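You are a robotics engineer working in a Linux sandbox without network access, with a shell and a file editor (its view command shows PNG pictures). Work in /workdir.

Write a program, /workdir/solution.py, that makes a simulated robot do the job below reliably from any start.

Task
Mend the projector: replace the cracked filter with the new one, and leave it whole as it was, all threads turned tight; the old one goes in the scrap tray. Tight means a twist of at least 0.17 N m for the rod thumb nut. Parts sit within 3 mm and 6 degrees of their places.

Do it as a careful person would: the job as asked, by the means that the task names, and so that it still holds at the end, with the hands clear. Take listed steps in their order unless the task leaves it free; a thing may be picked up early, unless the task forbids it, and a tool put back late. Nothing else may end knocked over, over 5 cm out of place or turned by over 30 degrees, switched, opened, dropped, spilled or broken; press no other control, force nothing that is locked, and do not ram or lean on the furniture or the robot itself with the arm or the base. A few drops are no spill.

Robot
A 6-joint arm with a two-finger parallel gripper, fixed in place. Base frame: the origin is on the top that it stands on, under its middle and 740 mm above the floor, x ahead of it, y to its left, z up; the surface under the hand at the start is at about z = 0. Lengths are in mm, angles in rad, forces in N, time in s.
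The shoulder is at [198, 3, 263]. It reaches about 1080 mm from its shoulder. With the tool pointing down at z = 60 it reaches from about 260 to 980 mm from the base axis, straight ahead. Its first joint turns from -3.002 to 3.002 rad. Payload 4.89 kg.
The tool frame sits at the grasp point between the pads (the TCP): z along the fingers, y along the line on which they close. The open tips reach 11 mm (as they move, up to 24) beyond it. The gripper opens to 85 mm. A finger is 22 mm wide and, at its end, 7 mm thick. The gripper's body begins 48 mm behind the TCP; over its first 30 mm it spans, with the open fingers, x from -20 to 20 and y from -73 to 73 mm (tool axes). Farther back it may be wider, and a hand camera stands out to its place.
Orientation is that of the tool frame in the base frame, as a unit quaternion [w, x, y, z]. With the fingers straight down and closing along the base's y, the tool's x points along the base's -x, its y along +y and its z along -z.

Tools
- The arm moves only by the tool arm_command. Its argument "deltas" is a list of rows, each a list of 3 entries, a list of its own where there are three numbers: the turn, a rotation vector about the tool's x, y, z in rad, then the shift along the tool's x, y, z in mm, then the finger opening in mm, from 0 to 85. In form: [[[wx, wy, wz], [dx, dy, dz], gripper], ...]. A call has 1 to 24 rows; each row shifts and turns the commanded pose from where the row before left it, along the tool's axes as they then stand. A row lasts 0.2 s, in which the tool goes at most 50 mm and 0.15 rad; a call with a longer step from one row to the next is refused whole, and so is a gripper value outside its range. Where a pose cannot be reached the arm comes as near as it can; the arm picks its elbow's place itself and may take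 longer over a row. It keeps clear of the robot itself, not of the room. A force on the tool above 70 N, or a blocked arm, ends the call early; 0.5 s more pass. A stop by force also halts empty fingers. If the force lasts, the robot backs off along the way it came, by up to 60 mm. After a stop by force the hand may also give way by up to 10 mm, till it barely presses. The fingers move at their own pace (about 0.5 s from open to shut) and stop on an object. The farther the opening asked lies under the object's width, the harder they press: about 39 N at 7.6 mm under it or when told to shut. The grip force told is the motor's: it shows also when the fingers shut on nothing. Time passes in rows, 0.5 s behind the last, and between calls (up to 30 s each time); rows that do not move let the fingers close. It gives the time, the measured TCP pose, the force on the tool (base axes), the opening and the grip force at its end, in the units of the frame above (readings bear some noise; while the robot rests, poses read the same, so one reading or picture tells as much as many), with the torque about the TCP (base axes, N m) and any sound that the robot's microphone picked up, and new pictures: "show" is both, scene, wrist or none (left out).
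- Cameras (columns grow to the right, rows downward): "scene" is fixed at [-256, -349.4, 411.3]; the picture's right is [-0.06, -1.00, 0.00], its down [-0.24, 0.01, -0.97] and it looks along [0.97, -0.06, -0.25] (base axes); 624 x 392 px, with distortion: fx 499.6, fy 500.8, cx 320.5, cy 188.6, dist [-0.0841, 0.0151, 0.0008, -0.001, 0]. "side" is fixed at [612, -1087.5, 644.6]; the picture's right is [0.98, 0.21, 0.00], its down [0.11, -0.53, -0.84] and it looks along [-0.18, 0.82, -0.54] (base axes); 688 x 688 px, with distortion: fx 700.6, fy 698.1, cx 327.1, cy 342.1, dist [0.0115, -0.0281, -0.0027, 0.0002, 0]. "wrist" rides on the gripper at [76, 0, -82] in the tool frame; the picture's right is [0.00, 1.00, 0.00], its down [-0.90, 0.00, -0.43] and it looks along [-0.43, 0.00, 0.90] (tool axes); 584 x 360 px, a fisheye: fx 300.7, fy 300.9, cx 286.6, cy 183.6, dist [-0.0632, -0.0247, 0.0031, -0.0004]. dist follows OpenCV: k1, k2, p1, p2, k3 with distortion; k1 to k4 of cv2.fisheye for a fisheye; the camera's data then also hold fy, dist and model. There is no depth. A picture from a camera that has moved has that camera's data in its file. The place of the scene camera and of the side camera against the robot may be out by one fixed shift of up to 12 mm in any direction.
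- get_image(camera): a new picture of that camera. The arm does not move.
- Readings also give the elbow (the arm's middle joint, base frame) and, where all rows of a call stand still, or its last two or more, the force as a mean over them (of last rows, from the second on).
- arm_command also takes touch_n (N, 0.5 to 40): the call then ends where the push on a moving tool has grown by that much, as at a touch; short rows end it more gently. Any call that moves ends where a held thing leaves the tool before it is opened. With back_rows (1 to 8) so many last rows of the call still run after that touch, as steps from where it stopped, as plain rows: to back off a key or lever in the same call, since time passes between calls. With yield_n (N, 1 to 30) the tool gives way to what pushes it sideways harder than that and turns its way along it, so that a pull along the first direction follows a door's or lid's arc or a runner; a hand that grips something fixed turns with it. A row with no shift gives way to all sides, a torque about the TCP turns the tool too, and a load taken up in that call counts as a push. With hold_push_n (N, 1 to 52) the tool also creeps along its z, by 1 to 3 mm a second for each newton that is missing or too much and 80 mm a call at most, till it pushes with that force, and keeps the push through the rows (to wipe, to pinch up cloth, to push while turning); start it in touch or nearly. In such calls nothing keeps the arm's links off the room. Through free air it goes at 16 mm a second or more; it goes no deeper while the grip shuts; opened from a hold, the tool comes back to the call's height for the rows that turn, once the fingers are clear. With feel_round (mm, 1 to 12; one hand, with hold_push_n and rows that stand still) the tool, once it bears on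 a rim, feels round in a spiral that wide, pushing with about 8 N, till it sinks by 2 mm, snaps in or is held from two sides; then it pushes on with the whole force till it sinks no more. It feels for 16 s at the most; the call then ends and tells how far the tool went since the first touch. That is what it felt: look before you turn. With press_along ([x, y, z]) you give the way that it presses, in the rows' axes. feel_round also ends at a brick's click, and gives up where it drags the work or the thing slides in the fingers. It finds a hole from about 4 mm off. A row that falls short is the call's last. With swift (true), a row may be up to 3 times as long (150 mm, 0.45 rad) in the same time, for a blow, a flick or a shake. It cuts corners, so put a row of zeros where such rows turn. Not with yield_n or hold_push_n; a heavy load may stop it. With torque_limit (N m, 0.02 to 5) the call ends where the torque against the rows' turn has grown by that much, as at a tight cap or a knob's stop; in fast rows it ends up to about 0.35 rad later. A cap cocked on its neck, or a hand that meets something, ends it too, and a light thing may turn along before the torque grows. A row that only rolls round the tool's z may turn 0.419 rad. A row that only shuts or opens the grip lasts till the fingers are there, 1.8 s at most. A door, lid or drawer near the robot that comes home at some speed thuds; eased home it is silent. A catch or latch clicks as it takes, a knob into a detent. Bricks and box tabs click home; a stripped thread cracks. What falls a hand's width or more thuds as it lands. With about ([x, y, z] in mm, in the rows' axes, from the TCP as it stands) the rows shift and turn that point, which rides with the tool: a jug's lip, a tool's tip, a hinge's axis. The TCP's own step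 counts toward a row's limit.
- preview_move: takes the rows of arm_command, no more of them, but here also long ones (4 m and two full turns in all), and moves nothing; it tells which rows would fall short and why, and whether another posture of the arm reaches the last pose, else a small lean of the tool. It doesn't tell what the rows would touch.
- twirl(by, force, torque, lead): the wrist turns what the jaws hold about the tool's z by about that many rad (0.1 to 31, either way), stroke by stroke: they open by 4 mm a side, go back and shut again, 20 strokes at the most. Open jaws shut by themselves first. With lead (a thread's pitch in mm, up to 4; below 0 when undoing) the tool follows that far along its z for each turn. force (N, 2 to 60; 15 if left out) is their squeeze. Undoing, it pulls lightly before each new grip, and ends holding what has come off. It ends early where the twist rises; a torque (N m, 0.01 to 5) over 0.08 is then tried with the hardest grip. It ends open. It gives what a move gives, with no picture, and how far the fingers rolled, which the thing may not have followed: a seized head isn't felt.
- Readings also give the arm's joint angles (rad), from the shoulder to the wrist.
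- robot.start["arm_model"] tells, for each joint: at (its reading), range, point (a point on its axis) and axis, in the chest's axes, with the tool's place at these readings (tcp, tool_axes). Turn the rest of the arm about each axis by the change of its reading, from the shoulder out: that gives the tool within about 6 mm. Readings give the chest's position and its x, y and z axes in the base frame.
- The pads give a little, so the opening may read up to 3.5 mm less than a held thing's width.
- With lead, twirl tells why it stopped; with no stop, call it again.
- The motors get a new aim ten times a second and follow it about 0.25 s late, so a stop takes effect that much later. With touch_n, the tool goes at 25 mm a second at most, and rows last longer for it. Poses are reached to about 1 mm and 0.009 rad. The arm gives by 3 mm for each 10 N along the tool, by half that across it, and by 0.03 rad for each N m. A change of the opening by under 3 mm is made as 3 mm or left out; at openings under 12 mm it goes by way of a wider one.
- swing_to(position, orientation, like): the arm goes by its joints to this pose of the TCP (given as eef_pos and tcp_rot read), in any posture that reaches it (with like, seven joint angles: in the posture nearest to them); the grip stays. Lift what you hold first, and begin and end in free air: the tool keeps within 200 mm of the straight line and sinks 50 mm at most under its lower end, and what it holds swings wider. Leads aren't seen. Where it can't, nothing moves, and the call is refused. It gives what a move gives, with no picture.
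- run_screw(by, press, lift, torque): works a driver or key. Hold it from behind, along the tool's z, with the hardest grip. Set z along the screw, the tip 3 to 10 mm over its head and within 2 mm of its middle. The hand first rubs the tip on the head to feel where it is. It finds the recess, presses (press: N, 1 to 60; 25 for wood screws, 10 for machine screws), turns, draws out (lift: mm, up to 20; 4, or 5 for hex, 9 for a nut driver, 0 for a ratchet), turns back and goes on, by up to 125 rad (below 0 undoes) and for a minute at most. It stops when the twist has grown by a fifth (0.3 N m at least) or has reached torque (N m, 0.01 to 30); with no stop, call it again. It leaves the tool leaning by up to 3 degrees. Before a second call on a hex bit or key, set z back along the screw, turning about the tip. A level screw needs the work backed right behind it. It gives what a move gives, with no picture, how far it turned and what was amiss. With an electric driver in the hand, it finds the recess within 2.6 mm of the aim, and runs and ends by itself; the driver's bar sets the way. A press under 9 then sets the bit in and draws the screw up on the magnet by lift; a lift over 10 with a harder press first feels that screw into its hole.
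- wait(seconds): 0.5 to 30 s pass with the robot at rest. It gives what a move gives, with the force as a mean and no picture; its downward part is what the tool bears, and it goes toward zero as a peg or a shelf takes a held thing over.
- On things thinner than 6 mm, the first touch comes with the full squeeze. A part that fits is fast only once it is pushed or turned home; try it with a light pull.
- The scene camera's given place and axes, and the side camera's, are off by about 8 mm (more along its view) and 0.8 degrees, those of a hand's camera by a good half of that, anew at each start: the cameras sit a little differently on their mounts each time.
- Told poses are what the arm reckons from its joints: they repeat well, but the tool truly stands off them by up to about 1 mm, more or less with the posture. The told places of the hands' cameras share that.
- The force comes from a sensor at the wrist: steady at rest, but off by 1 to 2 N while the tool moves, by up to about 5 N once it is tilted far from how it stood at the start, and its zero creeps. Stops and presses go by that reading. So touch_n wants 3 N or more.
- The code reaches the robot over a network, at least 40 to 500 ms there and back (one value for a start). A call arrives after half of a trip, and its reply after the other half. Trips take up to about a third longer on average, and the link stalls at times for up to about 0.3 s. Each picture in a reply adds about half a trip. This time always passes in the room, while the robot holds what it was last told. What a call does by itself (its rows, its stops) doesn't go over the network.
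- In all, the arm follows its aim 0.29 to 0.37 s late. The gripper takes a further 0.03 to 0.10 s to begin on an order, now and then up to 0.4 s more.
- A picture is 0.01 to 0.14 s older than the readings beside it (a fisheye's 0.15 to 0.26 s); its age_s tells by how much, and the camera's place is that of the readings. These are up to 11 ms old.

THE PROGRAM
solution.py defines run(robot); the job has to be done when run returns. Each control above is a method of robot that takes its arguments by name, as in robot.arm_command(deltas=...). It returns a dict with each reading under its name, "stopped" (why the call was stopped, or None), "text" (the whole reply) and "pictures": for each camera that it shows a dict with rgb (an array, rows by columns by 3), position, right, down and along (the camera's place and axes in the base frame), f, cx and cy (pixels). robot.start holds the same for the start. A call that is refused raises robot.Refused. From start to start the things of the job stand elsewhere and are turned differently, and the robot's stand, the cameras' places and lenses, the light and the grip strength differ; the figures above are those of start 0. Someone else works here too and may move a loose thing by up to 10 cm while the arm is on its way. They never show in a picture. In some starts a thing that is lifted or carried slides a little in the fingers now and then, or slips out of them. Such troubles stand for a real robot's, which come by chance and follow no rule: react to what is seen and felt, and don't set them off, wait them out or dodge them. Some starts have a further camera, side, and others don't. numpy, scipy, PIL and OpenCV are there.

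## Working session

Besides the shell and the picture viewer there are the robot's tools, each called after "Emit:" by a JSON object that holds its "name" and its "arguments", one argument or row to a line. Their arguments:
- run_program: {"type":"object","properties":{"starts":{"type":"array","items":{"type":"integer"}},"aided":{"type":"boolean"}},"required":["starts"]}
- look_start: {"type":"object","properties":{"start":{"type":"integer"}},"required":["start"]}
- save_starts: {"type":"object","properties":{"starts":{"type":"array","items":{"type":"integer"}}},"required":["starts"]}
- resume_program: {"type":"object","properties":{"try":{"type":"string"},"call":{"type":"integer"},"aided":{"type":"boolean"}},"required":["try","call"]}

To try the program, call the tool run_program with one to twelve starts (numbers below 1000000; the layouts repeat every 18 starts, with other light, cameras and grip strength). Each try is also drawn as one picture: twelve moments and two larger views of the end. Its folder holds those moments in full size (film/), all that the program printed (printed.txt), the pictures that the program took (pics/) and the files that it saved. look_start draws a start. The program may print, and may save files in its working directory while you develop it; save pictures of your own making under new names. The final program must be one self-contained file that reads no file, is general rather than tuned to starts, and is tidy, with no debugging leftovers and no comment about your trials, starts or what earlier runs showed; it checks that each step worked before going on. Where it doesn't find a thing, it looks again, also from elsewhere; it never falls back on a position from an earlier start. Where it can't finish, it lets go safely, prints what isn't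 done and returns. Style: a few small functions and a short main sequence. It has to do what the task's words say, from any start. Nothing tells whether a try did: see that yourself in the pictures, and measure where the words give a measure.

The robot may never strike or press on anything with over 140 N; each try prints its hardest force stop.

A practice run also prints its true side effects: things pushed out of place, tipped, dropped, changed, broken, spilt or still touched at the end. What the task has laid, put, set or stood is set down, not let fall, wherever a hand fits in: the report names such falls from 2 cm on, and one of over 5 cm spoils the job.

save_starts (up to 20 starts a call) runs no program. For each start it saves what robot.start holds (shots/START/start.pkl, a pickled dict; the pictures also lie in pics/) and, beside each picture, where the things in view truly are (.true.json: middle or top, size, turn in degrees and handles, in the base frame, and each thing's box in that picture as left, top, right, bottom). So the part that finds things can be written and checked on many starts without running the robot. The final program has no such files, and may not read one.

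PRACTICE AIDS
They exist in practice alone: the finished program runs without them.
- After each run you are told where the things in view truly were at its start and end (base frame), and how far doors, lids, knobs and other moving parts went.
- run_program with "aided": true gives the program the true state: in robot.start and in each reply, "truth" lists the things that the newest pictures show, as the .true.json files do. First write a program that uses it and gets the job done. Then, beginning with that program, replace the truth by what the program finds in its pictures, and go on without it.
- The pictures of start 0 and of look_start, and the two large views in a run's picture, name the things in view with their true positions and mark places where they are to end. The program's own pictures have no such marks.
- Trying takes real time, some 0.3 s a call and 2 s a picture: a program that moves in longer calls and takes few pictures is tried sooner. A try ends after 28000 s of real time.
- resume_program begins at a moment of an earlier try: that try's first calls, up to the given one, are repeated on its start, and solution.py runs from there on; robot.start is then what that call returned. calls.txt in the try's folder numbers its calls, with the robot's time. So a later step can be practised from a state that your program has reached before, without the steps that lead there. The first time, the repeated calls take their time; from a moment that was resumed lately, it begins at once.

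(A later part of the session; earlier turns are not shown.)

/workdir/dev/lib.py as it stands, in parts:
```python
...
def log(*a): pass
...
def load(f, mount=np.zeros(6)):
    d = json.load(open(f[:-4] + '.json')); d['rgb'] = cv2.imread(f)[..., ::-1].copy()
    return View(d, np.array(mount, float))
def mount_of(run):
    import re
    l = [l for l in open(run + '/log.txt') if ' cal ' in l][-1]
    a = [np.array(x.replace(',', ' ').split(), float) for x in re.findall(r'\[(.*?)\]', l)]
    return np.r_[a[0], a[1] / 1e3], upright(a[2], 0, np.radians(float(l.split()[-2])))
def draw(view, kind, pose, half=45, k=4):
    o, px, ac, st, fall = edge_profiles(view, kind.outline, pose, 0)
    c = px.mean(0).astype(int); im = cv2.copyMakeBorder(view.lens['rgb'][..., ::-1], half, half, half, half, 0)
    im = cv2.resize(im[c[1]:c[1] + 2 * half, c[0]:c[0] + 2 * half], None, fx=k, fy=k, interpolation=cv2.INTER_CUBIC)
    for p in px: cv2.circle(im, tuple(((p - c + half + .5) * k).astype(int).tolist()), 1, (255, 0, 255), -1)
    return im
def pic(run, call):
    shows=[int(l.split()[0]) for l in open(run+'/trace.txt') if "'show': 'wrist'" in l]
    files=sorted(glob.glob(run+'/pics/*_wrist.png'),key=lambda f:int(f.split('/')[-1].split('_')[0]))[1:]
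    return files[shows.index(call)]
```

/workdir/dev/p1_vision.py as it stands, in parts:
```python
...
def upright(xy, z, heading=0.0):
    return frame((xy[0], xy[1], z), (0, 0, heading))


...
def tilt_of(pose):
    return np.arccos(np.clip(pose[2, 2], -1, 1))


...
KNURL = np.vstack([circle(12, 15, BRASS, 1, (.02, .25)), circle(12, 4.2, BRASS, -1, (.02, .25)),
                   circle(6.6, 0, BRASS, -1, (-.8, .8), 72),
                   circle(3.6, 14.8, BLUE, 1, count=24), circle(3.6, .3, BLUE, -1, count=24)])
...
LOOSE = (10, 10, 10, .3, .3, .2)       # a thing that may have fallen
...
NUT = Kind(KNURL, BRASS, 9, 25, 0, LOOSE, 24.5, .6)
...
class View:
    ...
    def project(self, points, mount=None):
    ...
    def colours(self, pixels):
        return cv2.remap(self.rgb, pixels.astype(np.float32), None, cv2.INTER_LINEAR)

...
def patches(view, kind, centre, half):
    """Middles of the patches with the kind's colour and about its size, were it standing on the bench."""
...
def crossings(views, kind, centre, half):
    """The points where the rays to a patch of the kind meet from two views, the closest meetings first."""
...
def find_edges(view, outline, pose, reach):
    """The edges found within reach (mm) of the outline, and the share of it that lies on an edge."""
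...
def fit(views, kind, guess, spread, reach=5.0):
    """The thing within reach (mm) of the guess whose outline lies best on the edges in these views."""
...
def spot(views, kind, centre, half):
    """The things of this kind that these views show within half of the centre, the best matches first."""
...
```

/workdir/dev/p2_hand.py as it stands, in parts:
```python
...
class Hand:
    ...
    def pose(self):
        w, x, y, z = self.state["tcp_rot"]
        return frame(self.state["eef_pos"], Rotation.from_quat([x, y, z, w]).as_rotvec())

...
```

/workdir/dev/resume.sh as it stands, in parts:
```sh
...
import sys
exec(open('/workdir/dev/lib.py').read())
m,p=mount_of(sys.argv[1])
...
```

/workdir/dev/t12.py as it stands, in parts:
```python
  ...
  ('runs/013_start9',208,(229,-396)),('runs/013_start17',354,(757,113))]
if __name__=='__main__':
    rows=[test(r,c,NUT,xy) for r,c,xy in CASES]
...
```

```bash
cd /workdir; grep -v "travel\|costs\|PREVIEW" runs/023_start105/log.txt | sed 's/array//g' | cut -c1-230 | grep -v "twirl None" | head -120
```

```text
#0 0s == find_projector []
#27 48s cal 6 [0.68 2.13 9.8 ] [-4.44 -2.73  4.37] [ 348.75 -125.82] 135.03 0.92
#27 48s == take_off_nut [-34.0]
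#36 67s on rods NUT 3 [[1.0, ([-0.02, -0.24,  0.19])]]
#44 81s straddle 0.26 [0.2  0.15 0.26]
#47 269s twirl it has come off its thread and is still held -9.43 [372.7, -149.4, 131.5]
#48 270s grip 24.4 44.0 [1.1, 0.0, -1.1]
#53 283s set down 2.95 [460.6, -370.1, 29.3] 0.46
#55 286s == take_off_nut [-34.0]
#64 303s on rods NUT 3 [[0.17, ([ 2.02, -0.77,  3.4 ])]]
#64 303s == take_off_nut [34.0]
#73 320s on rods NUT 3 [[0.99, ([-0.02,  0.02, -0.02])]]
#81 334s straddle 0.15 [ 0.1  -0.01  0.15]
#84 520s twirl it has come off its thread and is still held -9.43 [325.0, -101.7, 131.7]
#85 521s grip 24.4 43.7 [1.0, -0.6, -0.5]
#91 536s set down -0.35 [195.8, -334.8, 26.0] 1.03
#93 539s == take_off_nut [34.0]
#102 557s on rods NUT 3 [[0.18, ([-1.45,  1.97, 10.52])]]
#102 557s == scrap_filter []
#112 581s seen scrap tray TRAY [ 500.68 -200.39    0.  ] [  0.   134.98] 0.98 lead [ 506.2  -200.08]
#121 600s on rods FITTED_FILTER 3 [[1.0, ([ 0.08, -0.15, -0.41])]]
#125 607s hover 1.0 [-0.11  0.03  0.38] [ 348.83 -125.97   99.89] [135.03   0.  ]
#130 616s straddle 0.51 [ 0.07 -0.43  0.51]
#131 618s grip 43.9 37.1 [1.0, -0.5, 0.0]
#136 628s hover 0.62 [ 0.94 -0.42 -0.54] [ 500.71 -200.51   29.01] [134.98   0.  ]
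#138 633s set down 3.69 [500.5, -200.6, 32.7] 0.0
#140 636s == scrap_filter []
#149 652s seen scrap tray TRAY [ 500.82 -200.13    0.  ] [  0.   135.06] 1.0 lead [ 504.16 -215.37]
#158 670s on rods FITTED_FILTER 3 [[1.0, ([  0.09,  -0.29, -19.46])]]
#167 689s seen cracked filter FILTER [ 500.18 -200.5     4.12] [  0.74 134.91] 0.99 lead [ 504.07 -201.19]
#167 689s == fit_filter []
#176 708s on rods FITTED_FILTER 3 [[1.0, ([ -0.07,  -0.21, -19.57])]]
#185 727s seen new filter FILTER [ 500.16 -200.63    4.08] [  0.75 134.83] 1.0 lead [ 504.04 -201.31]
#194 748s seen new filter FILTER [ 332.92 -332.01   -0.25] [ 0.91 40.08] 0.98 lead [ 332.66 -334.71]
#199 762s hover 0.98 [-0.18 -0.24 -0.42] [ 333.02 -332.08   24.05] [40.08  0.  ]
#201 767s straddle 0.35 [-0.52 -0.02  0.35]
#202 769s grip 43.9 36.6 [0.5, -0.5, 0.7]
#206 778s in hand [ 0.7  -0.46 26.57] -0.07 0.66 was [ 0.19  0.07 24.85]
#212 788s slide on 0.12 [-0.2  -0.24] [0.8, -0.6, 0.5]
#214 791s == fit_filter []
#223 806s on rods FITTED_FILTER 3 [[1.0, ([-0.28, -0.09,  0.07])]]
#223 806s == fit_nut [-34.0]
#232 824s on rods NUT 3 [[0.17, ([ 2.19, -2.09,  0.87])]]
#241 843s seen nut NUT [ 460.84 -370.73    0.36] [ 1.37 -0.23] 0.98 lead [ 460.84 -368.45]
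#245 852s hover 0.75 [-1.34  0.88  3.77] [ 460.65 -370.7    26.71] [123.14   0.  ]
#250 861s straddle 0.19 [0.25 0.2  0.19]
#251 862s grip 24.4 36.9 [0.6, -0.3, 0.2]
#255 871s in hand [ 0.54 -0.25 26.67] 0.06 0.98 was [ 0.2  -0.21 26.54]
#258 877s slide on -0.07 [0.03 0.06] [0.5, -0.3, 1.3]
#260 880s == fit_nut [-34.0]
#269 895s on rods NUT 3 [[0.92, ([-0.02, -0.14,  6.18])]]
#274 905s straddle 0.67 [-0.4  -0.05  0.67]
#277 1070s twirl the twist at the wrist rose to the torque asked for 4.24 [372.8, -149.4, 118.3]
#278 1082s twirl the twist at the wrist rose to the torque asked for 0.02 [372.9, -149.5, 118.2]
#289 1100s on rods NUT 3 [[1.0, ([ 0.17, -0.28,  0.14])]]
#289 1100s == fit_nut [34.0]
#298 1118s on rods NUT 3 [[0.19, ([-1.59,  1.81, 10.55])]]
#390 1391s SETBACK the nut is not to be seen
#390 1391s == fit_nut [34.0]
#399 1409s on rods NUT 3 [[0.21, ([-1.56,  1.98, 10.54])]]
#511 1617s seen nut NUT [160.7  233.73   9.85] [84.21 34.72] 0.65 lead [163.72 224.42]
#613 1681s hover 0.46 [0.87 0.98 1.92] [175.73 223.46  28.31] [153.07  34.38]
#615 1685s STOP stopped in row 7: the force on the tool passed its limit at 70 N (the readings are from after the stop); the commanded pose is now the measured one [175.2, 223.6, 50.6]
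#616 1686s STOP stopped in row 3: the force on the tool passed its limit at 70 N (the readings are from after the stop); the commanded pose is now the measured one [175.3, 223.5, 49.3]
#617 1688s STOP stopped in row 4: the force on the tool passed its limit at 78 N (the readings are from after the stop); the commanded pose is now the measured one [175.2, 222.3, 46.0]
#618 1690s STOP stopped in row 4: the force on the tool passed its limit at 70 N (the readings are from after the stop); the commanded pose is now the measured one [176.1, 220.9, 43.5]
#618 1690s straddle 15.19 [ 0.37 -2.56 15.19]
#619 1691s grip 0.0 35.2 [0.9, 0.5, -0.1]
#621 1694s SETBACK the part could not be lifted
#621 1694s == fit_nut [34.0]
#631 1714s on rods NUT 3 [[0.21, ([-1.38,  2.33, 10.46])]]
#656 1764s seen nut NUT [ 374.71 -141.51   12.23] [54.87 10.21] 0.66 lead [ 448.44 -201.29]
#781 1877s seen nut NUT [170.14 219.41  10.68] [93.43 41.65] 0.66 lead [163.79 225.26]
#795 1896s hover 0.59 [-1.7  -0.59 -3.77] [154.65 229.02  28.31] [-24.39  34.38]
#801 1906s straddle 0.31 [ 0.25 -0.22 -0.31]
#802 1907s grip 15.8 44.0 [1.0, -2.2, -1.0]
#837 1943s set down 19.44 [51.2, 323.3, 48.7] 37.74
#837 1943s SETBACK the part does not stand where it should
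#851 1953s SETBACK the part slipped out of the fingers
#851 1953s == fit_nut [34.0]
#862 1982s on rods NUT 3 [[0.21, ([-1.8 ,  1.95, 10.35])]]
#1038 2219s seen nut NUT [ 373.12 -149.91   94.11] [0.82 0.07] 0.89 lead [ 355.95 -175.65]
#1140 2629s SETBACK the nut is not to be seen
#1140 2629s == fit_nut [34.0]
#1151 2658s on rods NUT 3 [[0.2, ([-1.38,  1.73, 10.27])]]
#1167 2691s seen nut NUT [ 197.43 -333.88   19.68] [164.6    1.36] 0.66 lead [ 196.72 -335.45]
#1183 2705s hover 0.44 [-3.42 -4.75 -6.24] [ 202.37 -327.13   30.34] [56.38 34.38]
#1188 2713s straddle 0.44 [-0.57  0.23 -0.44]
#1189 2715s grip 24.8 44.1 [-0.8, -0.7, 0.2]
#1195 2732s set down 0.11 [291.8, -318.0, 23.0] 57.33
#1197 2735s == fit_nut [34.0]
#1206 2752s on rods NUT 3 [[0.19, ([-1.32,  1.56, 10.17])]]
#1225 2790s seen nut NUT [ 265.59 -302.1    12.23] [89.72 47.8 ] 0.86 lead [ 272.83 -309.69]
#1229 2799s hover 0.86 [-0.07  0.12 -0.24] [ 279.34 -314.4    28.62] [138.19  34.38]
#1231 2804s straddle 0.58 [-0.04  0.6   0.58]
#1232 2805s grip 24.8 43.9 [0.0, 0.6, 0.1]
#1243 2820s set down 0.18 [251.5, -395.9, 26.5] 34.38
#1245 2823s == fit_nut [34.0]
#1254 2841s on rods NUT 3 [[0.19, ([-1.4 ,  1.83, 10.31])]]
#1294 2924s seen nut NUT [ 257.55 -401.57    0.24] [4.19 0.27] 0.76 lead [ 194.77 -337.32]
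#1298 2931s hover 0.98 [-0.36 -0.65 -0.23] [ 257.18 -402.02   26.57] [64.53  0.  ]
#1303 2940s straddle 0.43 [ 0.32 -0.08  0.43]
#1304 2942s grip 24.4 43.3 [0.2, -0.5, -0.5]
#1308 2952s in hand [-0.25 -0.49 26.64] 0.05 0.98 was [-0.23  0.1  26.56]
#1314 2961s slide on 0.16 [-0.11 -0.44] [0.7, -1.0, 0.5]
#1316 2964s == fit_nut [34.0]
#1325 2979s on rods NUT 3 [[0.93, ([-0.04, -0.14,  5.69])]]
#1330 2989s straddle 0.86 [0.4  0.19 0.86]
#1333 3154s twirl the twist at the wrist rose to the torque asked for 4.22 [324.9, -101.5, 121.4]
#1334 3166s twirl the twist at the wrist rose to the torque asked for 0.0 [324.9, -101.5, 121.4]
#1345 3184s on rods NUT 3 [[1.0, ([-0.11,  0.1 ,  0.07])]]
#1345 3184s == withdraw []
```

View /workdir/runs/023_start105/film.png

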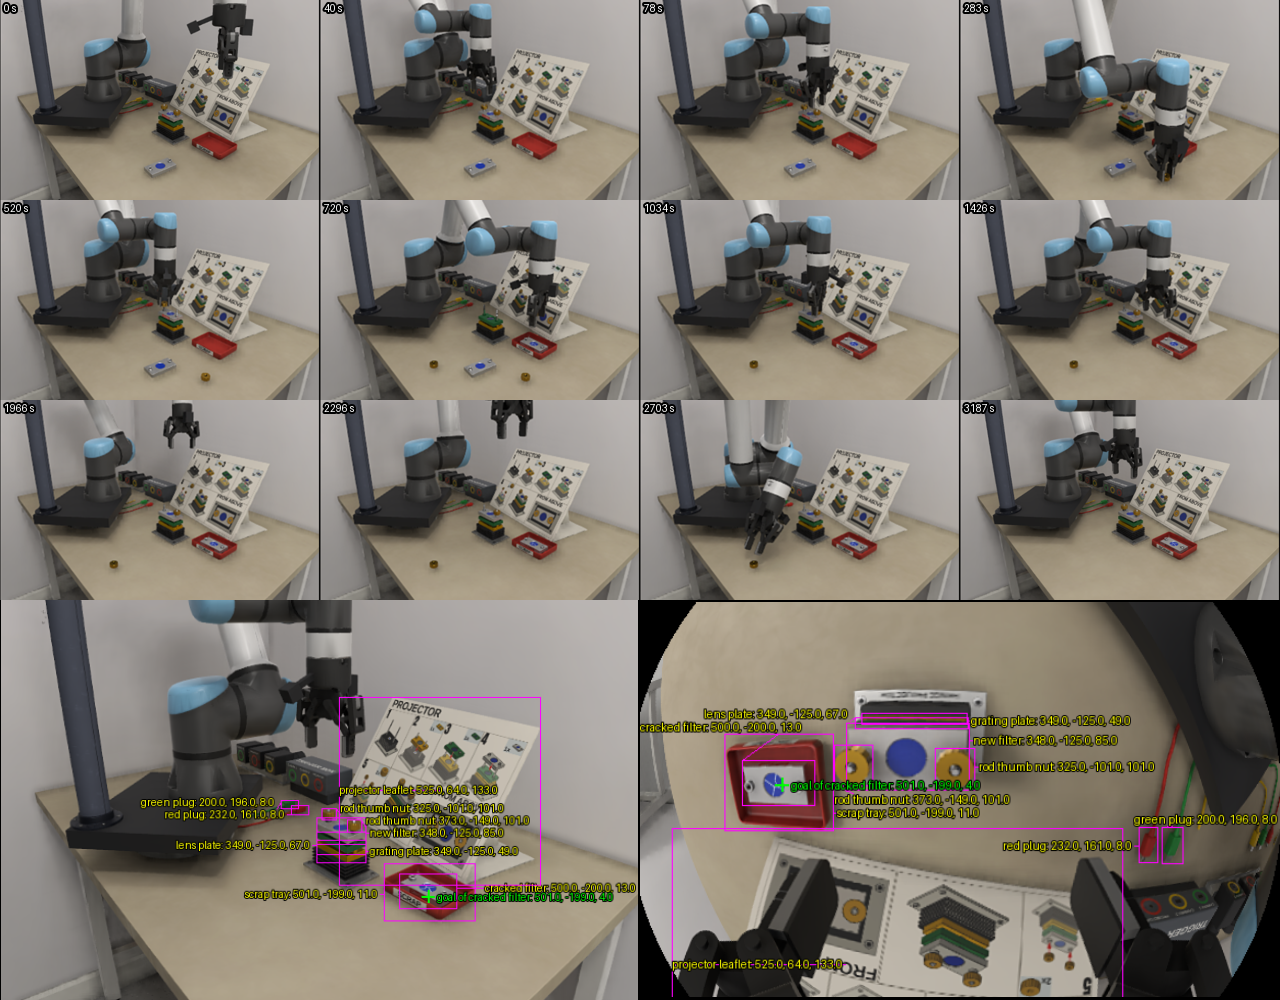

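```bash
cd /workdir; cat dev/lib.py; grep "travel" runs/023_start105/log.txt | awk '{n=substr($1,2)+0; if (n>=298 && n<=400) print}' | sed 's/\[[0-9, ]*\] //' | cut -c1-100; ls runs/023_start105/pics | head -5;  ls runs/023_start105/pics | wc -l
```

```text
import json, glob, cv2, numpy as np
exec(''.join(open(f'/workdir/dev/{p}.py').read() for p in ('p1_vision','p2_hand','p3_job')))
def log(*a): pass
def KN(thing): return [k for k, v in globals().items() if v is thing.kind][0]
np.set_printoptions(suppress=True, linewidth=200, precision=2)
def load(f, mount=np.zeros(6)):
    d = json.load(open(f[:-4] + '.json')); d['rgb'] = cv2.imread(f)[..., ::-1].copy()
    return View(d, np.array(mount, float))
def mount_of(run):
    import re
    l = [l for l in open(run + '/log.txt') if ' cal ' in l][-1]
    a = [np.array(x.replace(',', ' ').split(), float) for x in re.findall(r'\[(.*?)\]', l)]
    return np.r_[a[0], a[1] / 1e3], upright(a[2], 0, np.radians(float(l.split()[-2])))
def draw(view, kind, pose, half=45, k=4):
    o, px, ac, st, fall = edge_profiles(view, kind.outline, pose, 0)
    c = px.mean(0).astype(int); im = cv2.copyMakeBorder(view.lens['rgb'][..., ::-1], half, half, half, half, 0)
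    im = cv2.resize(im[c[1]:c[1] + 2 * half, c[0]:c[0] + 2 * half], None, fx=k, fy=k, interpolation=cv2.INTER_CUBIC)
    for p in px: cv2.circle(im, tuple(((p - c + half + .5) * k).astype(int).tolist()), 1, (255, 0, 255), -1)
    return im
def pic(run, call):
    shows=[int(l.split()[0]) for l in open(run+'/trace.txt') if "'show': 'wrist'" in l]
    files=sorted(glob.glob(run+'/pics/*_wrist.png'),key=lambda f:int(f.split('/')[-1].split('_')[0]))[1:]
    return files[shows.index(call)]
#299 1118s travel [ 438.86 -147.05  136.4 ]
#302 1126s travel [ 438.86 -147.05  100.  ]
#305 1131s travel [ 438.86 -147.05  109.4 ]
#308 1137s travel [ 196.63 -335.11  100.  ]
#312 1146s travel [ 196.63 -335.11  100.  ]
#315 1151s travel [ 448.87 -199.72  100.  ]
#318 1157s travel [ 448.87 -199.72  100.  ]
#321 1163s travel [ 448.87 -199.72  100.4 ]
#324 1168s travel [ 364.13 -192.14  100.  ]
#327 1177s travel [ 364.13 -192.14  136.4 ]
#330 1182s travel [ 364.13 -192.14  136.4 ]
#333 1187s travel [ 464.39 -368.06  100.  ]
#336 1195s travel [ 464.39 -368.06  100.  ]
#339 1200s travel [ 464.39 -368.06  100.  ]
#342 1206s travel [ 348.75 -125.82  136.4 ]
#345 1215s travel [ 348.75 -125.82  109.4 ]
#348 1220s travel [ 348.75 -125.82  136.4 ]
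#351 1226s travel [ 240.64 -198.7   380.  ]
#354 1245s travel [328.52   2.99 380.  ]
#363 1258s travel [252.5  -83.88 380.  ]
#366 1268s travel [ 414.82 -274.59  380.  ]
#369 1282s travel [502.7  -72.91 380.  ]
#372 1294s travel [ 249.11 -294.51  380.  ]
#375 1312s travel [ 367.15 -167.8   380.  ]
#378 1323s travel [410.   0. 380.]
#381 1334s travel [ 380.58 -499.27  380.  ]
#385 1360s travel [ 580.7  -284.46  380.  ]
#388 1375s travel [653.33   0.   380.  ]
#391 1391s travel [ 324.7  -101.79  175.  ]
#394 1398s travel [ 324.7  -101.79  175.  ]
#397 1404s travel [ 324.7  -101.79  175.  ]
#400 1409s travel [ 438.28 -147.66  136.4 ]
000_scene.json
000_scene.png
000_side.json
000_side.png
000_wrist.json
488
```

```bash
cd /workdir; grep -v "travel\|costs\|PREVIEW" runs/023_start104/log.txt | sed 's/array//g' | cut -c1-230 | grep -v "twirl None" | sed -n '3,16p;38,75p'; echo; grep -v "travel\|costs\|PREVIEW" runs/023_start107/log.txt | sed 's/array//g' | cut -c1-230 | grep -A8 "== fit_filter" | head -24
```

```text
#27 57s == take_off_nut [-34.0]
#36 74s on rods NUT 3 [[0.98, ([0.11, 0.01, 0.17])]]
#41 84s straddle 0.32 [ 0.32 -0.3  -0.32]
#44 286s twirl it has come off its thread and is still held -12.57 [407.6, -113.9, 131.9]
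#45 287s grip 24.5 38.1 [-0.4, 0.1, -0.9]
#50 300s set down 0.15 [480.7, -304.6, 26.4] 0.49
#52 303s == take_off_nut [-34.0]
#61 318s on rods NUT 3 [[0.17, ([1.7 , 0.87, 3.95])]]
#61 318s == take_off_nut [34.0]
#70 334s on rods NUT 3 [[1.0, ([-0.01,  0.  ,  0.26])]]
#78 348s straddle 0.31 [-0.64  0.58 -0.31]
#81 537s twirl it has come off its thread and is still held -12.57 [359.3, -64.9, 132.3]
#82 539s grip 24.5 38.2 [-0.4, 0.6, -1.0]
#83 540s STOP stopped in row 5: the held thing left the tool; the commanded pose is now the measured one [358.8, -64.6, 151.3]
#180 746s == fit_filter []
#189 764s on rods FITTED_FILTER 3 [[1.0, ([ -0.08,  -0.04, -19.36])]]
#198 783s seen new filter FILTER [ 536.15 -164.31    4.37] [  0.69 135.3 ] 1.0 lead [ 539.44 -164.24]
#216 822s seen new filter FILTER [ 345.44 -270.09    0.19] [0.52 6.76] 0.99 lead [ 344.68 -271.8 ]
#221 830s hover 0.92 [ 0.49 -0.04 -0.86] [ 345.43 -270.16   24.49] [-173.24    0.  ]
#223 834s straddle 0.19 [ 0.37  0.06 -0.19]
#224 836s grip 44.0 31.1 [-0.2, 0.8, 0.6]
#228 844s in hand [ 0.66  0.26 24.4 ] -0.08 0.76 was [ 0.43  0.01 24.21]
#232 851s slide on -0.2 [0.06 0.18] [-0.6, 0.7, 1.6]
#234 854s == fit_filter []
#243 868s on rods FITTED_FILTER 3 [[1.0, ([ 0.04, -0.16,  0.47])]]
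#243 868s == fit_nut [-34.0]
#252 884s on rods NUT 3 [[0.15, ([ 4.99, -0.83,  6.45])]]
#261 902s seen nut NUT [ 481.85 -305.43   -0.17] [  1.64 107.97] 0.99 lead [ 482.39 -304.67]
#265 910s hover 0.98 [-0.74  0.02  0.48] [ 481.63 -305.38   26.17] [129.3   0. ]
#267 915s straddle 0.03 [-0.23 -0.42  0.03]
#268 916s grip 24.5 30.9 [-0.4, 0.3, 0.3]
#272 924s in hand [ 0.45 -0.06 25.86] 0.06 0.88 was [ 0.    0.25 26.27]
#276 930s slide on 0.24 [ 0.04 -0.1 ] [-0.4, 0.0, 1.4]
#278 933s == fit_nut [-34.0]
#287 947s on rods NUT 3 [[0.83, ([0.05, 0.  , 5.95])]]
#292 957s straddle 0.6 [ 0.02 -0.2   0.6 ]
#295 1122s twirl the twist at the wrist rose to the torque asked for 4.17 [407.1, -113.5, 121.4]
#296 1134s twirl the twist at the wrist rose to the torque asked for 0.0 [407.3, -113.5, 121.4]
#307 1152s on rods NUT 3 [[1.0, ([ 0.02, -0.03, -0.13])]]
#307 1152s == fit_nut [34.0]
#316 1168s on rods NUT 3 [[0.17, ([-1.06,  1.18,  9.19])]]
#325 1185s seen nut NUT [ 407.9  -114.58   93.94] [ 1.53 -0.26] 0.84 lead [ 467.7  -105.03]
#497 1651s SETBACK the nut is not to be seen
#497 1651s == fit_nut [34.0]
#508 1679s on rods NUT 3 [[0.13, ([-5.3 ,  0.32, 17.63])]]
#517 1696s seen nut NUT [ 407.79 -114.48   94.14] [  1.58 -82.24] 0.9 lead [ 467.8  -105.07]
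#524 1715s seen nut NUT [ 220.67 -304.37   -0.05] [1.21 0.1 ] 1.0 lead [ 221.82 -303.98]
#528 1722s hover 0.89 [0.77 0.18 1.27] [ 220.84 -304.38   26.29] [95.1  0. ]
#530 1726s straddle 0.51 [-0.34 -0.22  0.51]
#531 1728s grip 24.8 31.1 [-0.6, 0.3, 0.0]
#535 1737s in hand [-0.63  0.11 26.82] 0.24 0.92 was [-0.    0.12 26.76]
#541 1745s slide on -0.12 [ 0.13 -0.01] [0.2, 0.7, -0.4]

#166 636s == fit_filter []
#175 652s on rods FITTED_FILTER 3 [[0.99, ([  0.08,  -0.3 , -19.62])]]
#184 666s seen new filter FILTER [932.48 160.7   -0.11] [ 0.24 28.59] 0.99 lead [933.61 160.9 ]
#188 673s hover 0.0 [0. 0. 0.] [932.49 160.67  24.19] [-151.41    0.  ]
#188 673s SETBACK the thing is not where it was seen
#188 673s == fit_filter []
#197 686s on rods FITTED_FILTER 3 [[0.95, ([  0.15,  -0.08, -19.43])]]
#206 701s seen new filter FILTER [966.36 115.03   0.44] [ 0.47 33.41] 0.98 lead [967.62 115.28]
#214 712s hover 0.96 [ 0.34  0.24 -0.83] [966.41 114.99  24.74] [-146.59    0.  ]
#219 719s straddle 0.26 [ 0.29 -0.49  0.26]
#220 720s grip 44.0 34.5 [-0.7, 0.1, 1.5]
#227 729s in hand [ 0.67  0.49 29.32] -0.17 0.71 was [ 0.14  0.22 25.36]
#230 734s slide on 0.18 [-0.32 -0.09] [0.5, 0.8, 0.4]
#232 736s == fit_filter []
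#241 748s on rods FITTED_FILTER 3 [[1.0, ([ 0.11, -0.39,  0.16])]]
#241 748s == fit_nut [-34.0]
#250 762s on rods NUT 3 [[0.18, ([-2.86,  1.21, 10.61])]]
#259 777s seen nut NUT [786.52  95.25   0.21] [0.39 0.  ] 0.93 lead [787.6   96.08]
#263 782s hover 1.0 [ 0.77  0.52 -1.57] [786.49  95.21  26.56] [-148.61    0.  ]
#268 789s straddle 0.84 [0.21 0.29 0.84]
#269 790s grip 24.8 34.7 [-0.2, 0.0, -1.0]
#273 796s in hand [-0.01  0.23 27.96] -0.26 1.0 was [ 0.01 -0.26 27.19]
```

```bash
cd /workdir; export OMP_NUM_THREADS=1; grep "'show'" runs/023_start105/trace.txt | awk '$1>305 && $1<318' | cut -c1-200; cat > dev/t18.py <<'P'
exec(open('/workdir/dev/lib.py').read())
run='runs/023_start105'
m,proj=mount_of(run)
shows=[int(l.split()[0]) for l in open(run+'/trace.txt') if "'show': 'wrist'" in l]
calls=[c for c in shows if 308<c<316]
print(calls)
views=[load(pic(run,c),m) for c in calls]
xy=np.array([196.6,-335.1])
for v in views: print(v.origin, v.bench, patches(v,NUT,xy,89))
print('cross',crossings(views,NUT,xy,89))
for t in spot(views,NUT,xy,89): print(t.share,t.pose[:3,3],np.degrees(tilt_of(t.pose)))
t=fit(views,NUT,upright(xy,0),LOOSE); print('upright',t.share,t.pose[:3,3],np.degrees(tilt_of(t.pose)))
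ims=[np.hstack([v.lens['rgb'][...,::-1],draw(v,NUT,t.pose)]) for v in views]
cv2.imwrite('dev/o.png',np.vstack(ims))
P
python3 dev/t18.py
```

```text
307 arm_command {'deltas': (1, 85.0), 'show': 'wrist'} {'stopped': None, 'clock': 1136.7, 'eef_pos': [438.8, -147.9, 109.5], 'tcp_rot': [0.001, -0.403, 0.915, 0.001], 'wrist_force': [1.1, -0.4, 0.3], 
311 arm_command {'deltas': (1, 85.0), 'show': 'wrist'} {'stopped': None, 'clock': 1145.9, 'eef_pos': [196.4, -334.6, 100.1], 'tcp_rot': [0.0, 0.93, 0.368, -0.001], 'wrist_force': [1.3, -0.8, 0.2], 'me
314 arm_command {'deltas': (1, 85.0), 'show': 'wrist'} {'stopped': None, 'clock': 1151.3, 'eef_pos': [196.6, -335.4, 99.8], 'tcp_rot': [0.001, 0.559, 0.829, 0.0], 'wrist_force': [0.7, -0.2, 0.8], 'mea
317 arm_command {'deltas': (1, 85.0), 'show': 'wrist'} {'stopped': None, 'clock': 1157.4, 'eef_pos': [448.5, -199.3, 100.0], 'tcp_rot': [0.002, 0.742, 0.67, -0.001], 'wrist_force': [0.6, -0.6, 0.5], '
[311, 314]
[ 252.4 -282.2  182.5] [104.08  90.54  72.97] [array([ 194.72, -336.48,    9.  ])]
[ 167.6 -264.3  182.4] [131.72 116.13  94.27] [array([ 193.6 , -331.92,    9.  ])]
cross []
upright 0.6705069124423964 [ 197.07 -336.05    1.79] 4.410332278161873
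```

View /workdir/dev/o.png

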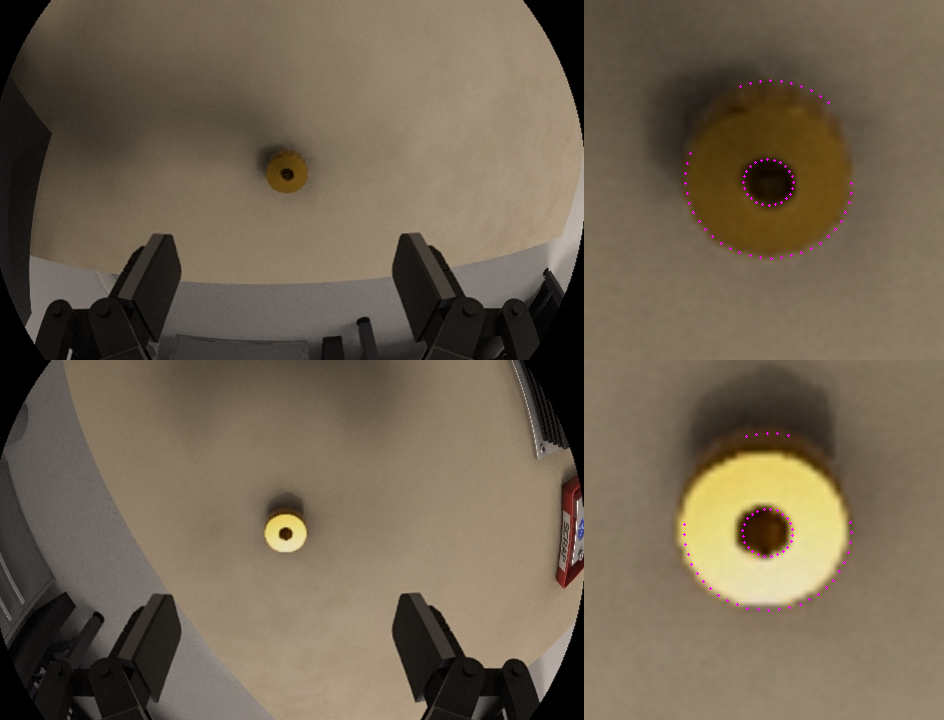

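```bash
cd /workdir; export OMP_NUM_THREADS=1; grep "travel" runs/023_start104/log.txt | awk '{n=substr($1,2)+0; if (n>=316 && n<=525) print}' | sed 's/\[[0-9, ]*\] //' | cut -c1-100 | tr '\n' ';' | sed 's/travel//g; s/  */ /g'; echo; cat > dev/t18.py <<'P'
import sys
exec(open('/workdir/dev/lib.py').read())
def near_views(run, xy, lo, hi):
    out=[]
    for l in open(run+'/trace.txt'):
        if "'show': 'wrist'" in l and lo<int(l.split()[0])<=hi:
            p=np.array(eval(l.split("'eef_pos': ")[1].split(']')[0]+']'))
            if np.linalg.norm(p[:2]-xy)<140 and p[2]<330: out.append(int(l.split()[0]))
    return out
if __name__=='__main__':
    rows=[]
    for run,xy,lo,hi in (('runs/023_start104',(220.7,-304.4),316,497),('runs/023_start105',(163,228),480,511),('runs/023_start105',(163,228),740,781)):
        m,proj=mount_of(run); xy=np.array(xy)
        calls=near_views(run,xy,lo,hi); print(run,calls)
        views=[load(pic(run,c),m) for c in calls[-3:]]
        if not views: continue
        for v in views: print(v.origin, v.bench, patches(v,NUT,xy,89))
        print('cross',crossings(views,NUT,xy,89))
        ts=spot(views,NUT,xy,89)
        for t in ts: print(t.share,t.pose[:3,3],np.degrees(tilt_of(t.pose)),[round(find_edges(v,KNURL,t.pose,0)[1],2) for v in views])
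        t=ts[0] if ts else fit(views,NUT,upright(xy,0),LOOSE)
        ims=[draw(v,NUT,t.pose) for v in views]
        rows.append(np.hstack(ims+[np.zeros_like(ims[0])]*(3-len(ims))))
    cv2.imwrite('dev/o.png',np.vstack(rows))
P
python3 dev/t18.py
```

```text
#317 1168s [ 467.7 -105.03 136.4 ];#320 1175s [ 467.7 -105.03 100. ];#323 1180s [ 467.7 -105.03 109.4 ];#326 1185s [ 221.82 -303.97 100. ];#330 1197s [ 485.64 -156.94 100. ];#333 1203s [ 485.64 -156.94 100. ];#336 1208s [ 485.64 -156.94 116.4 ];#339 1213s [ 406.89 -159.22 100. ];#342 1222s [ 406.89 -159.22 136.4 ];#345 1227s [ 406.89 -159.22 136.4 ];#348 1232s [ 483.3 -305.52 100. ];#351 1241s [ 483.3 -305.52 100. ];#354 1246s [ 483.3 -305.52 100. ];#357 1251s [383.96 -89.94 136.4 ];#360 1259s [383.96 -89.94 109.4 ];#363 1264s [383.96 -89.94 136.4 ];#366 1269s [ 287.08 -177.21 380. ];#369 1288s [345.94 34.78 380. ];#384 1300s [258.22 368.78 306.4 ];#394 1312s [229.18 314.77 241.4 ];#403 1319s [229.18 314.77 211.4 ];#412 1326s [275.97 -59.96 380. ];#416 1363s [ 470.16 -228.03 380. ];#419 1376s [529.01 -16.05 380. ];#422 1388s [323.97 217.31 380. ];#425 1404s [ 249.11 -294.51 380. ];#429 1432s [ 367.15 -167.8 380. ];#432 1442s [410. 0. 380.];#435 1452s [367.15 167.8 380. ];#444 1463s [272.52 330.98 380. ];#447 1476s [ 43.25 417.52 136.4 ];#451 1484s [ 43.25 417.52 195.4 ];#454 1489s [ 43.25 417.52 205. ];#457 1494s [ 4.65 309.89 100. ];#460 1505s [ 4.65 309.89 100. ];#463 1510s [ 4.65 309.89 100. ];#478 1515s [ 90.89 435.57 380. ];#481 1542s [ 580.7 -284.46 380. ];#486 1589s [710. 0. 380.];#489 1605s [530.97 257.29 380. ];#492 1621s [319.35 403.91 380. ];#495 1635s [105.98 648.37 380. ];#498 1651s [359.94 -65.88 175. ];#503 1669s [359.94 -65.88 175. ];#506 1674s [359.94 -65.88 175. ];#509 1679s [ 467.8 -105.07 136.4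 ];#512 1686s [ 467.8 -105.07 100. ];#515 1692s [ 467.8 -105.07 109.4 ];#518 1696s [ 221.82 -303.98 100. ];#522 1709s [ 221.82 -303.98 260.4 ];
runs/023_start104 [329]
[ 271.4 -246.1  183.3] [145.58 129.25 108.5 ] [array([ 219.66, -305.77,    9.  ])]
cross []
runs/023_start105 []
runs/023_start105 []
```

View /workdir/dev/o.png

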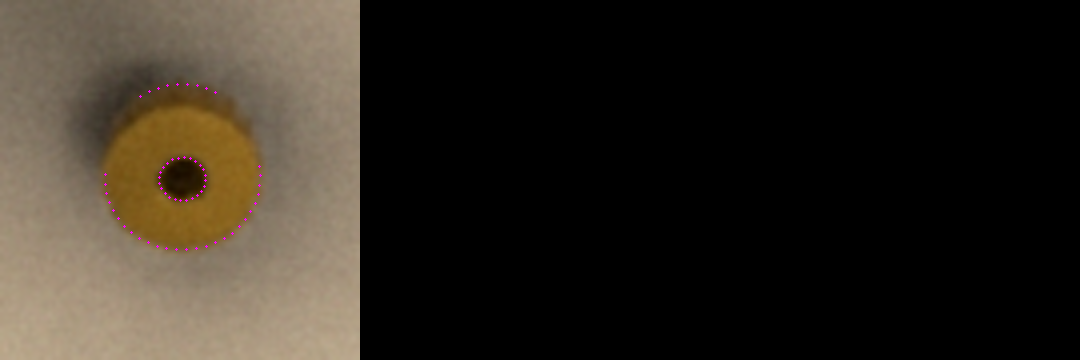

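```bash
cd /workdir; export OMP_NUM_THREADS=1; grep "travel" runs/023_start105/log.txt | awk '{n=substr($1,2)+0; if (n>=440 && n<=511 || n>700 && n<782) print}' | sed 's/\[[0-9, ]*\] //' | cut -c1-100 | tr '\n' ';' | sed 's/travel//g; s/  */ /g'; echo; sed -i 's/<140 and p\[2\]<330/<300/; s/(.runs.023_start104.,(220.7,-304.4),316,497),/("runs\/023_start105",(196.7,-335.4),1151,1167),("runs\/023_start105",(265,-302),1206,1225),("runs\/023_start105",(374,-141),631,656),/' dev/t18.py; sed -i 's/480,511/440,511/; s/740,781/700,781/' dev/t18.py; python3 dev/t18.py
```

```text
#440 1493s [ 348.75 -125.82 136.4 ];#443 1498s [ 240.64 -198.7 380. ];#446 1517s [328.52 2.99 380. ];#455 1530s [252.5 -83.88 380. ];#458 1541s [ 414.82 -274.59 380. ];#461 1555s [502.7 -72.91 380. ];#464 1567s [332.25 186.8 380. ];#479 1584s [228.83 365.28 306.4 ];#494 1596s [228.83 365.28 306.4 ];#509 1606s [228.83 365.28 306.4 ];#703 1800s [182.75 364.26 306.4 ];#719 1819s [182.75 364.26 306.4 ];#734 1830s [182.75 364.26 233. ];#749 1841s [228.5 365.72 306.4 ];#764 1855s [228.5 365.72 306.4 ];#779 1866s [228.5 365.72 306.4 ];
runs/023_start105 [1164, 1167]
[ 252.2 -283.1  183.2] [115.6  100.64  81.33] [array([ 194.84, -336.42,    9.  ])]
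[ 167.7 -264.6  182.9] [142.11 125.48 102.05] [array([ 193.05, -332.23,    9.  ])]
cross [array([ 193.48, -335.99,    4.  ])]
0.6574074074074074 [ 197.44 -333.88   19.69] 164.6106302973774 [np.float64(0.81), np.float64(0.5)]
runs/023_start105 [1209, 1212, 1215, 1219, 1222, 1225]
[ 316.2 -246.8  183.1] [107.19  93.26  75.15] [array([ 270.59, -309.35,    9.  ])]
[ 229.6 -246.4  182.9] [127.32 111.99  90.9 ] [array([ 273.6, -310.1,    9. ])]
[ 198.  -327.6  182.8] [129.82 113.45  91.93] [array([ 274.7 , -307.82,    9.  ])]
cross [array([ 272.48, -308.34,   14.  ])]
0.8550555230859147 [ 265.59 -302.1    12.24] 89.7303156752675 [np.float64(0.9), np.float64(0.67), np.float64(0.81)]
runs/023_start105 [634, 637, 640, 644, 647, 650, 653, 656]
[ 456.7 -125.9  182.8] [120.49 104.58  84.76] [array([ 292.36, -170.14,    9.  ]), array([ 340.91, -121.05,    9.  ])]
[ 380.2 -167.2  182.5] [114.83 100.15  81.02] [array([ 375.12, -130.34,    9.  ])]
[ 391.1 -253.1  183.4] [135.04 117.87  95.53] [array([ 353.81, -121.08,    9.  ]), array([346.82, -56.6 ,   9.  ])]
cross [array([ 380.76, -150.53,   98.  ]), array([ 371.51, -150.77,   90.  ])]
runs/023_start105 [448, 466, 481, 496, 511]
[151.9 369.3 390. ] [106.83  93.3   75.34] [array([161.67, 224.17,   9.  ]), array([139.07, 204.27,   9.  ])]
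[196.3 294.9 389.6] [98.51 85.78 69.15] []
[282.4 309.8 389.4] [116.52 101.74  82.04] [array([160.05, 222.47,   9.  ]), array([140.04, 204.89,   9.  ])]
cross [array([139.13, 203.84,   7.  ]), array([161.17, 223.96,  11.  ])]
0.6470338983050847 [160.69 233.75   9.93] 84.23235595691119 [np.float64(0.65), np.float64(0.0), np.float64(0.64)]<string>:16: RuntimeWarning: Mean of empty slice.
numpy/_core/_methods.py:136: RuntimeWarning: invalid value encountered in divide
  ret = um.true_divide(
<string>:16: RuntimeWarning: invalid value encountered in cast
Traceback (most recent call last):
  File "/workdir/dev/t18.py", line 22, in <module>
    ims=[draw(v,NUT,t.pose) for v in views]
         ~~~~^^^^^^^^^^^^^^
  File "<string>", line 17, in draw
cv2.error: OpenCV(4.12.0) /io/opencv/modules/imgproc/src/resize.cpp:4208: error: (-215:Assertion failed) !ssize.empty() in function 'resize'
```

View /workdir/dev/o.png

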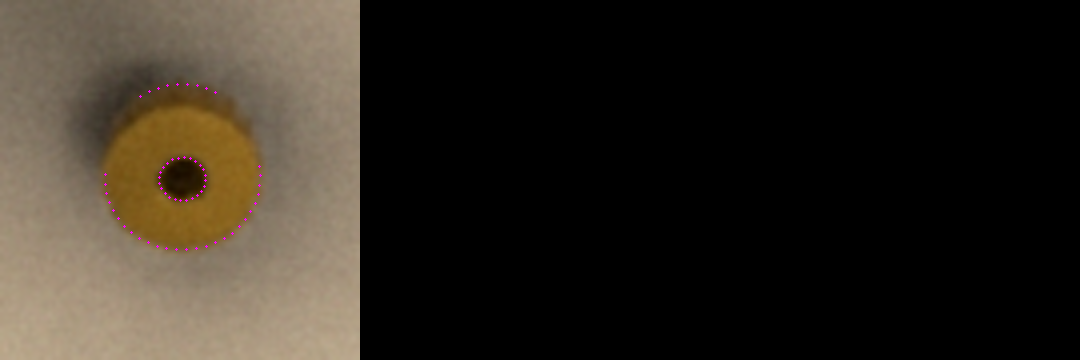

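```bash
cd /workdir; export OMP_NUM_THREADS=1; cat > dev/t19.py <<'P'
exec(open('/workdir/dev/lib.py').read())
run='runs/023_start105'
m,proj=mount_of(run)
a=[load(pic(run,c),m) for c in (481,613,795,1229)]
ims=[v.lens['rgb'][...,::-1] for v in a]
cv2.imwrite('dev/o.png',np.vstack([np.hstack(ims[:2]),np.hstack(ims[2:])]))
for v,p in zip(a,[(161,224,12),(161,224,12),(161,224,12),(272,-308,20)]):
    c=v.colours(v.project(np.array([[p]],float)))[0,0]; print(c, np.log((c+8)/(v.bench+8)), v.bench)
P
python3 dev/t19.py; cat dev/t12.py | head -40; cat dev/t14.py | head -40
```

```text
[168.02 132.09  48.36] [ 0.43  0.32 -0.39] [106.83  93.3   75.34]
[121.24  91.5   15.64] [ 0.53  0.4  -0.84] [67.96 58.95 46.74]
[161.06 124.1   28.81] [ 0.45  0.33 -0.75] [99.69 87.37 70.3 ]
[87.92 61.19 12.72] [-0.26 -0.46 -1.47] [116.25 101.37  82.13]
exec(open('/workdir/dev/lib.py').read())
import time
def last_views(run,call,n=3):
    m,p=mount_of(run)
    shows=[int(l.split()[0]) for l in open(run+'/trace.txt') if "'show': 'wrist'" in l]
    i=shows.index(call)
    return [load(pic(run,c),m) for c in shows[i-n+1:i+1]]
def test(run,call,kind,xy,half=30):
    views=last_views(run,call)
    t0=time.time(); cr=crossings(views,kind,xy,half); out=[]
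    k0=kind
    for c in cr:
        t=match(views,k0,c); print('  ',c,t and (place(t.pose,(0,0,7.5)),t.pose[:3,2],round(t.share,2),[round(find_edges(v,kind.outline,t.pose,0)[1],2) for v in views]))
        if t: out.append(t)
    print(run,call,len(cr),'%.1fs'%(time.time()-t0))
    if out:
        t=max(out,key=lambda t:t.share); row=[]
        for v in views:
            try: row.append(draw(v,kind,t.pose,30 if kind.period==0 else 60,5 if kind.period==0 else 3))
            except Exception as e: row.append(np.zeros((360,360,3),np.uint8))
        return np.hstack([cv2.resize(r,(300,300)) for r in row])
    return np.zeros((300,900,3),np.uint8)
CASES=[('runs/013_start9',656,(44,-406)),('runs/013_start9',598,(404,-152)),('runs/013_start17',390,(788,100)),
  ('runs/013_start9',264,(208,-326)),('runs/013_start9',297,(148,-394)),('runs/013_start9',530,(319,-203)),
  ('runs/013_start9',208,(229,-396)),('runs/013_start17',354,(757,113))]
if __name__=='__main__':
    rows=[test(r,c,NUT,xy) for r,c,xy in CASES]
    cv2.imwrite('/tmp/m.png',np.vstack([np.hstack(rows[i:i+2]) for i in range(0,len(rows),2)]))
exec(open('/workdir/dev/lib.py').read())
import re,sys
from multiprocessing import Pool
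def job(a):
    run,calls,xy,truth=a
    m,p=mount_of(run); views=[load(pic(run,c),m) for c in calls]
    out=[]
    for t in spot(views,NUT._replace(least=.4),xy,89):
        c=place(t.pose,(0,0,7.5)); d=min([np.linalg.norm(c-np.array(x)) for x in truth]+[999])
        out.append((run,calls[-1],c.round(0).tolist(),round(float(t.share),2),round(float(d),1),bool(lies_loose(t,p)),round(np.degrees(tilt_of(t.pose)))))
    return out
jobs=[]
for run in ('runs/013_start9','runs/013_start17'):
    L=open(run+'/trace.txt').read().split('\n'); S=[]
    for i,l in enumerate(L):
        if "'show': 'wrist'" in l:
            pos=eval(re.search(r"'eef_pos': (\[.*?\])",l).group(1)); tr=eval(L[i+1].strip()[6:]) if L[i+1].strip().startswith('truth') else []
            S.append((int(l.split()[0]),pos,[t[1] for t in tr if 'nut' in t[0]]))
    i=10
    while i<len(S)-2:
        if all(np.hypot(S[i][1][0]-S[i+k][1][0],S[i][1][1]-S[i+k][1][1])<5 for k in (1,2)):
            jobs.append((run,[S[i+k][0] for k in range(3)],np.array(S[i][1][:2]),sum((S[i+k][2] for k in range(3)),[]))); i+=3
        else: i+=1
print(len(jobs))
R=sum(Pool(4).map(job,jobs),[])
print('true',sorted(r[3] for r in R if r[4]<4))
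for r in R:
    if r[4]>=4: print(r)
```

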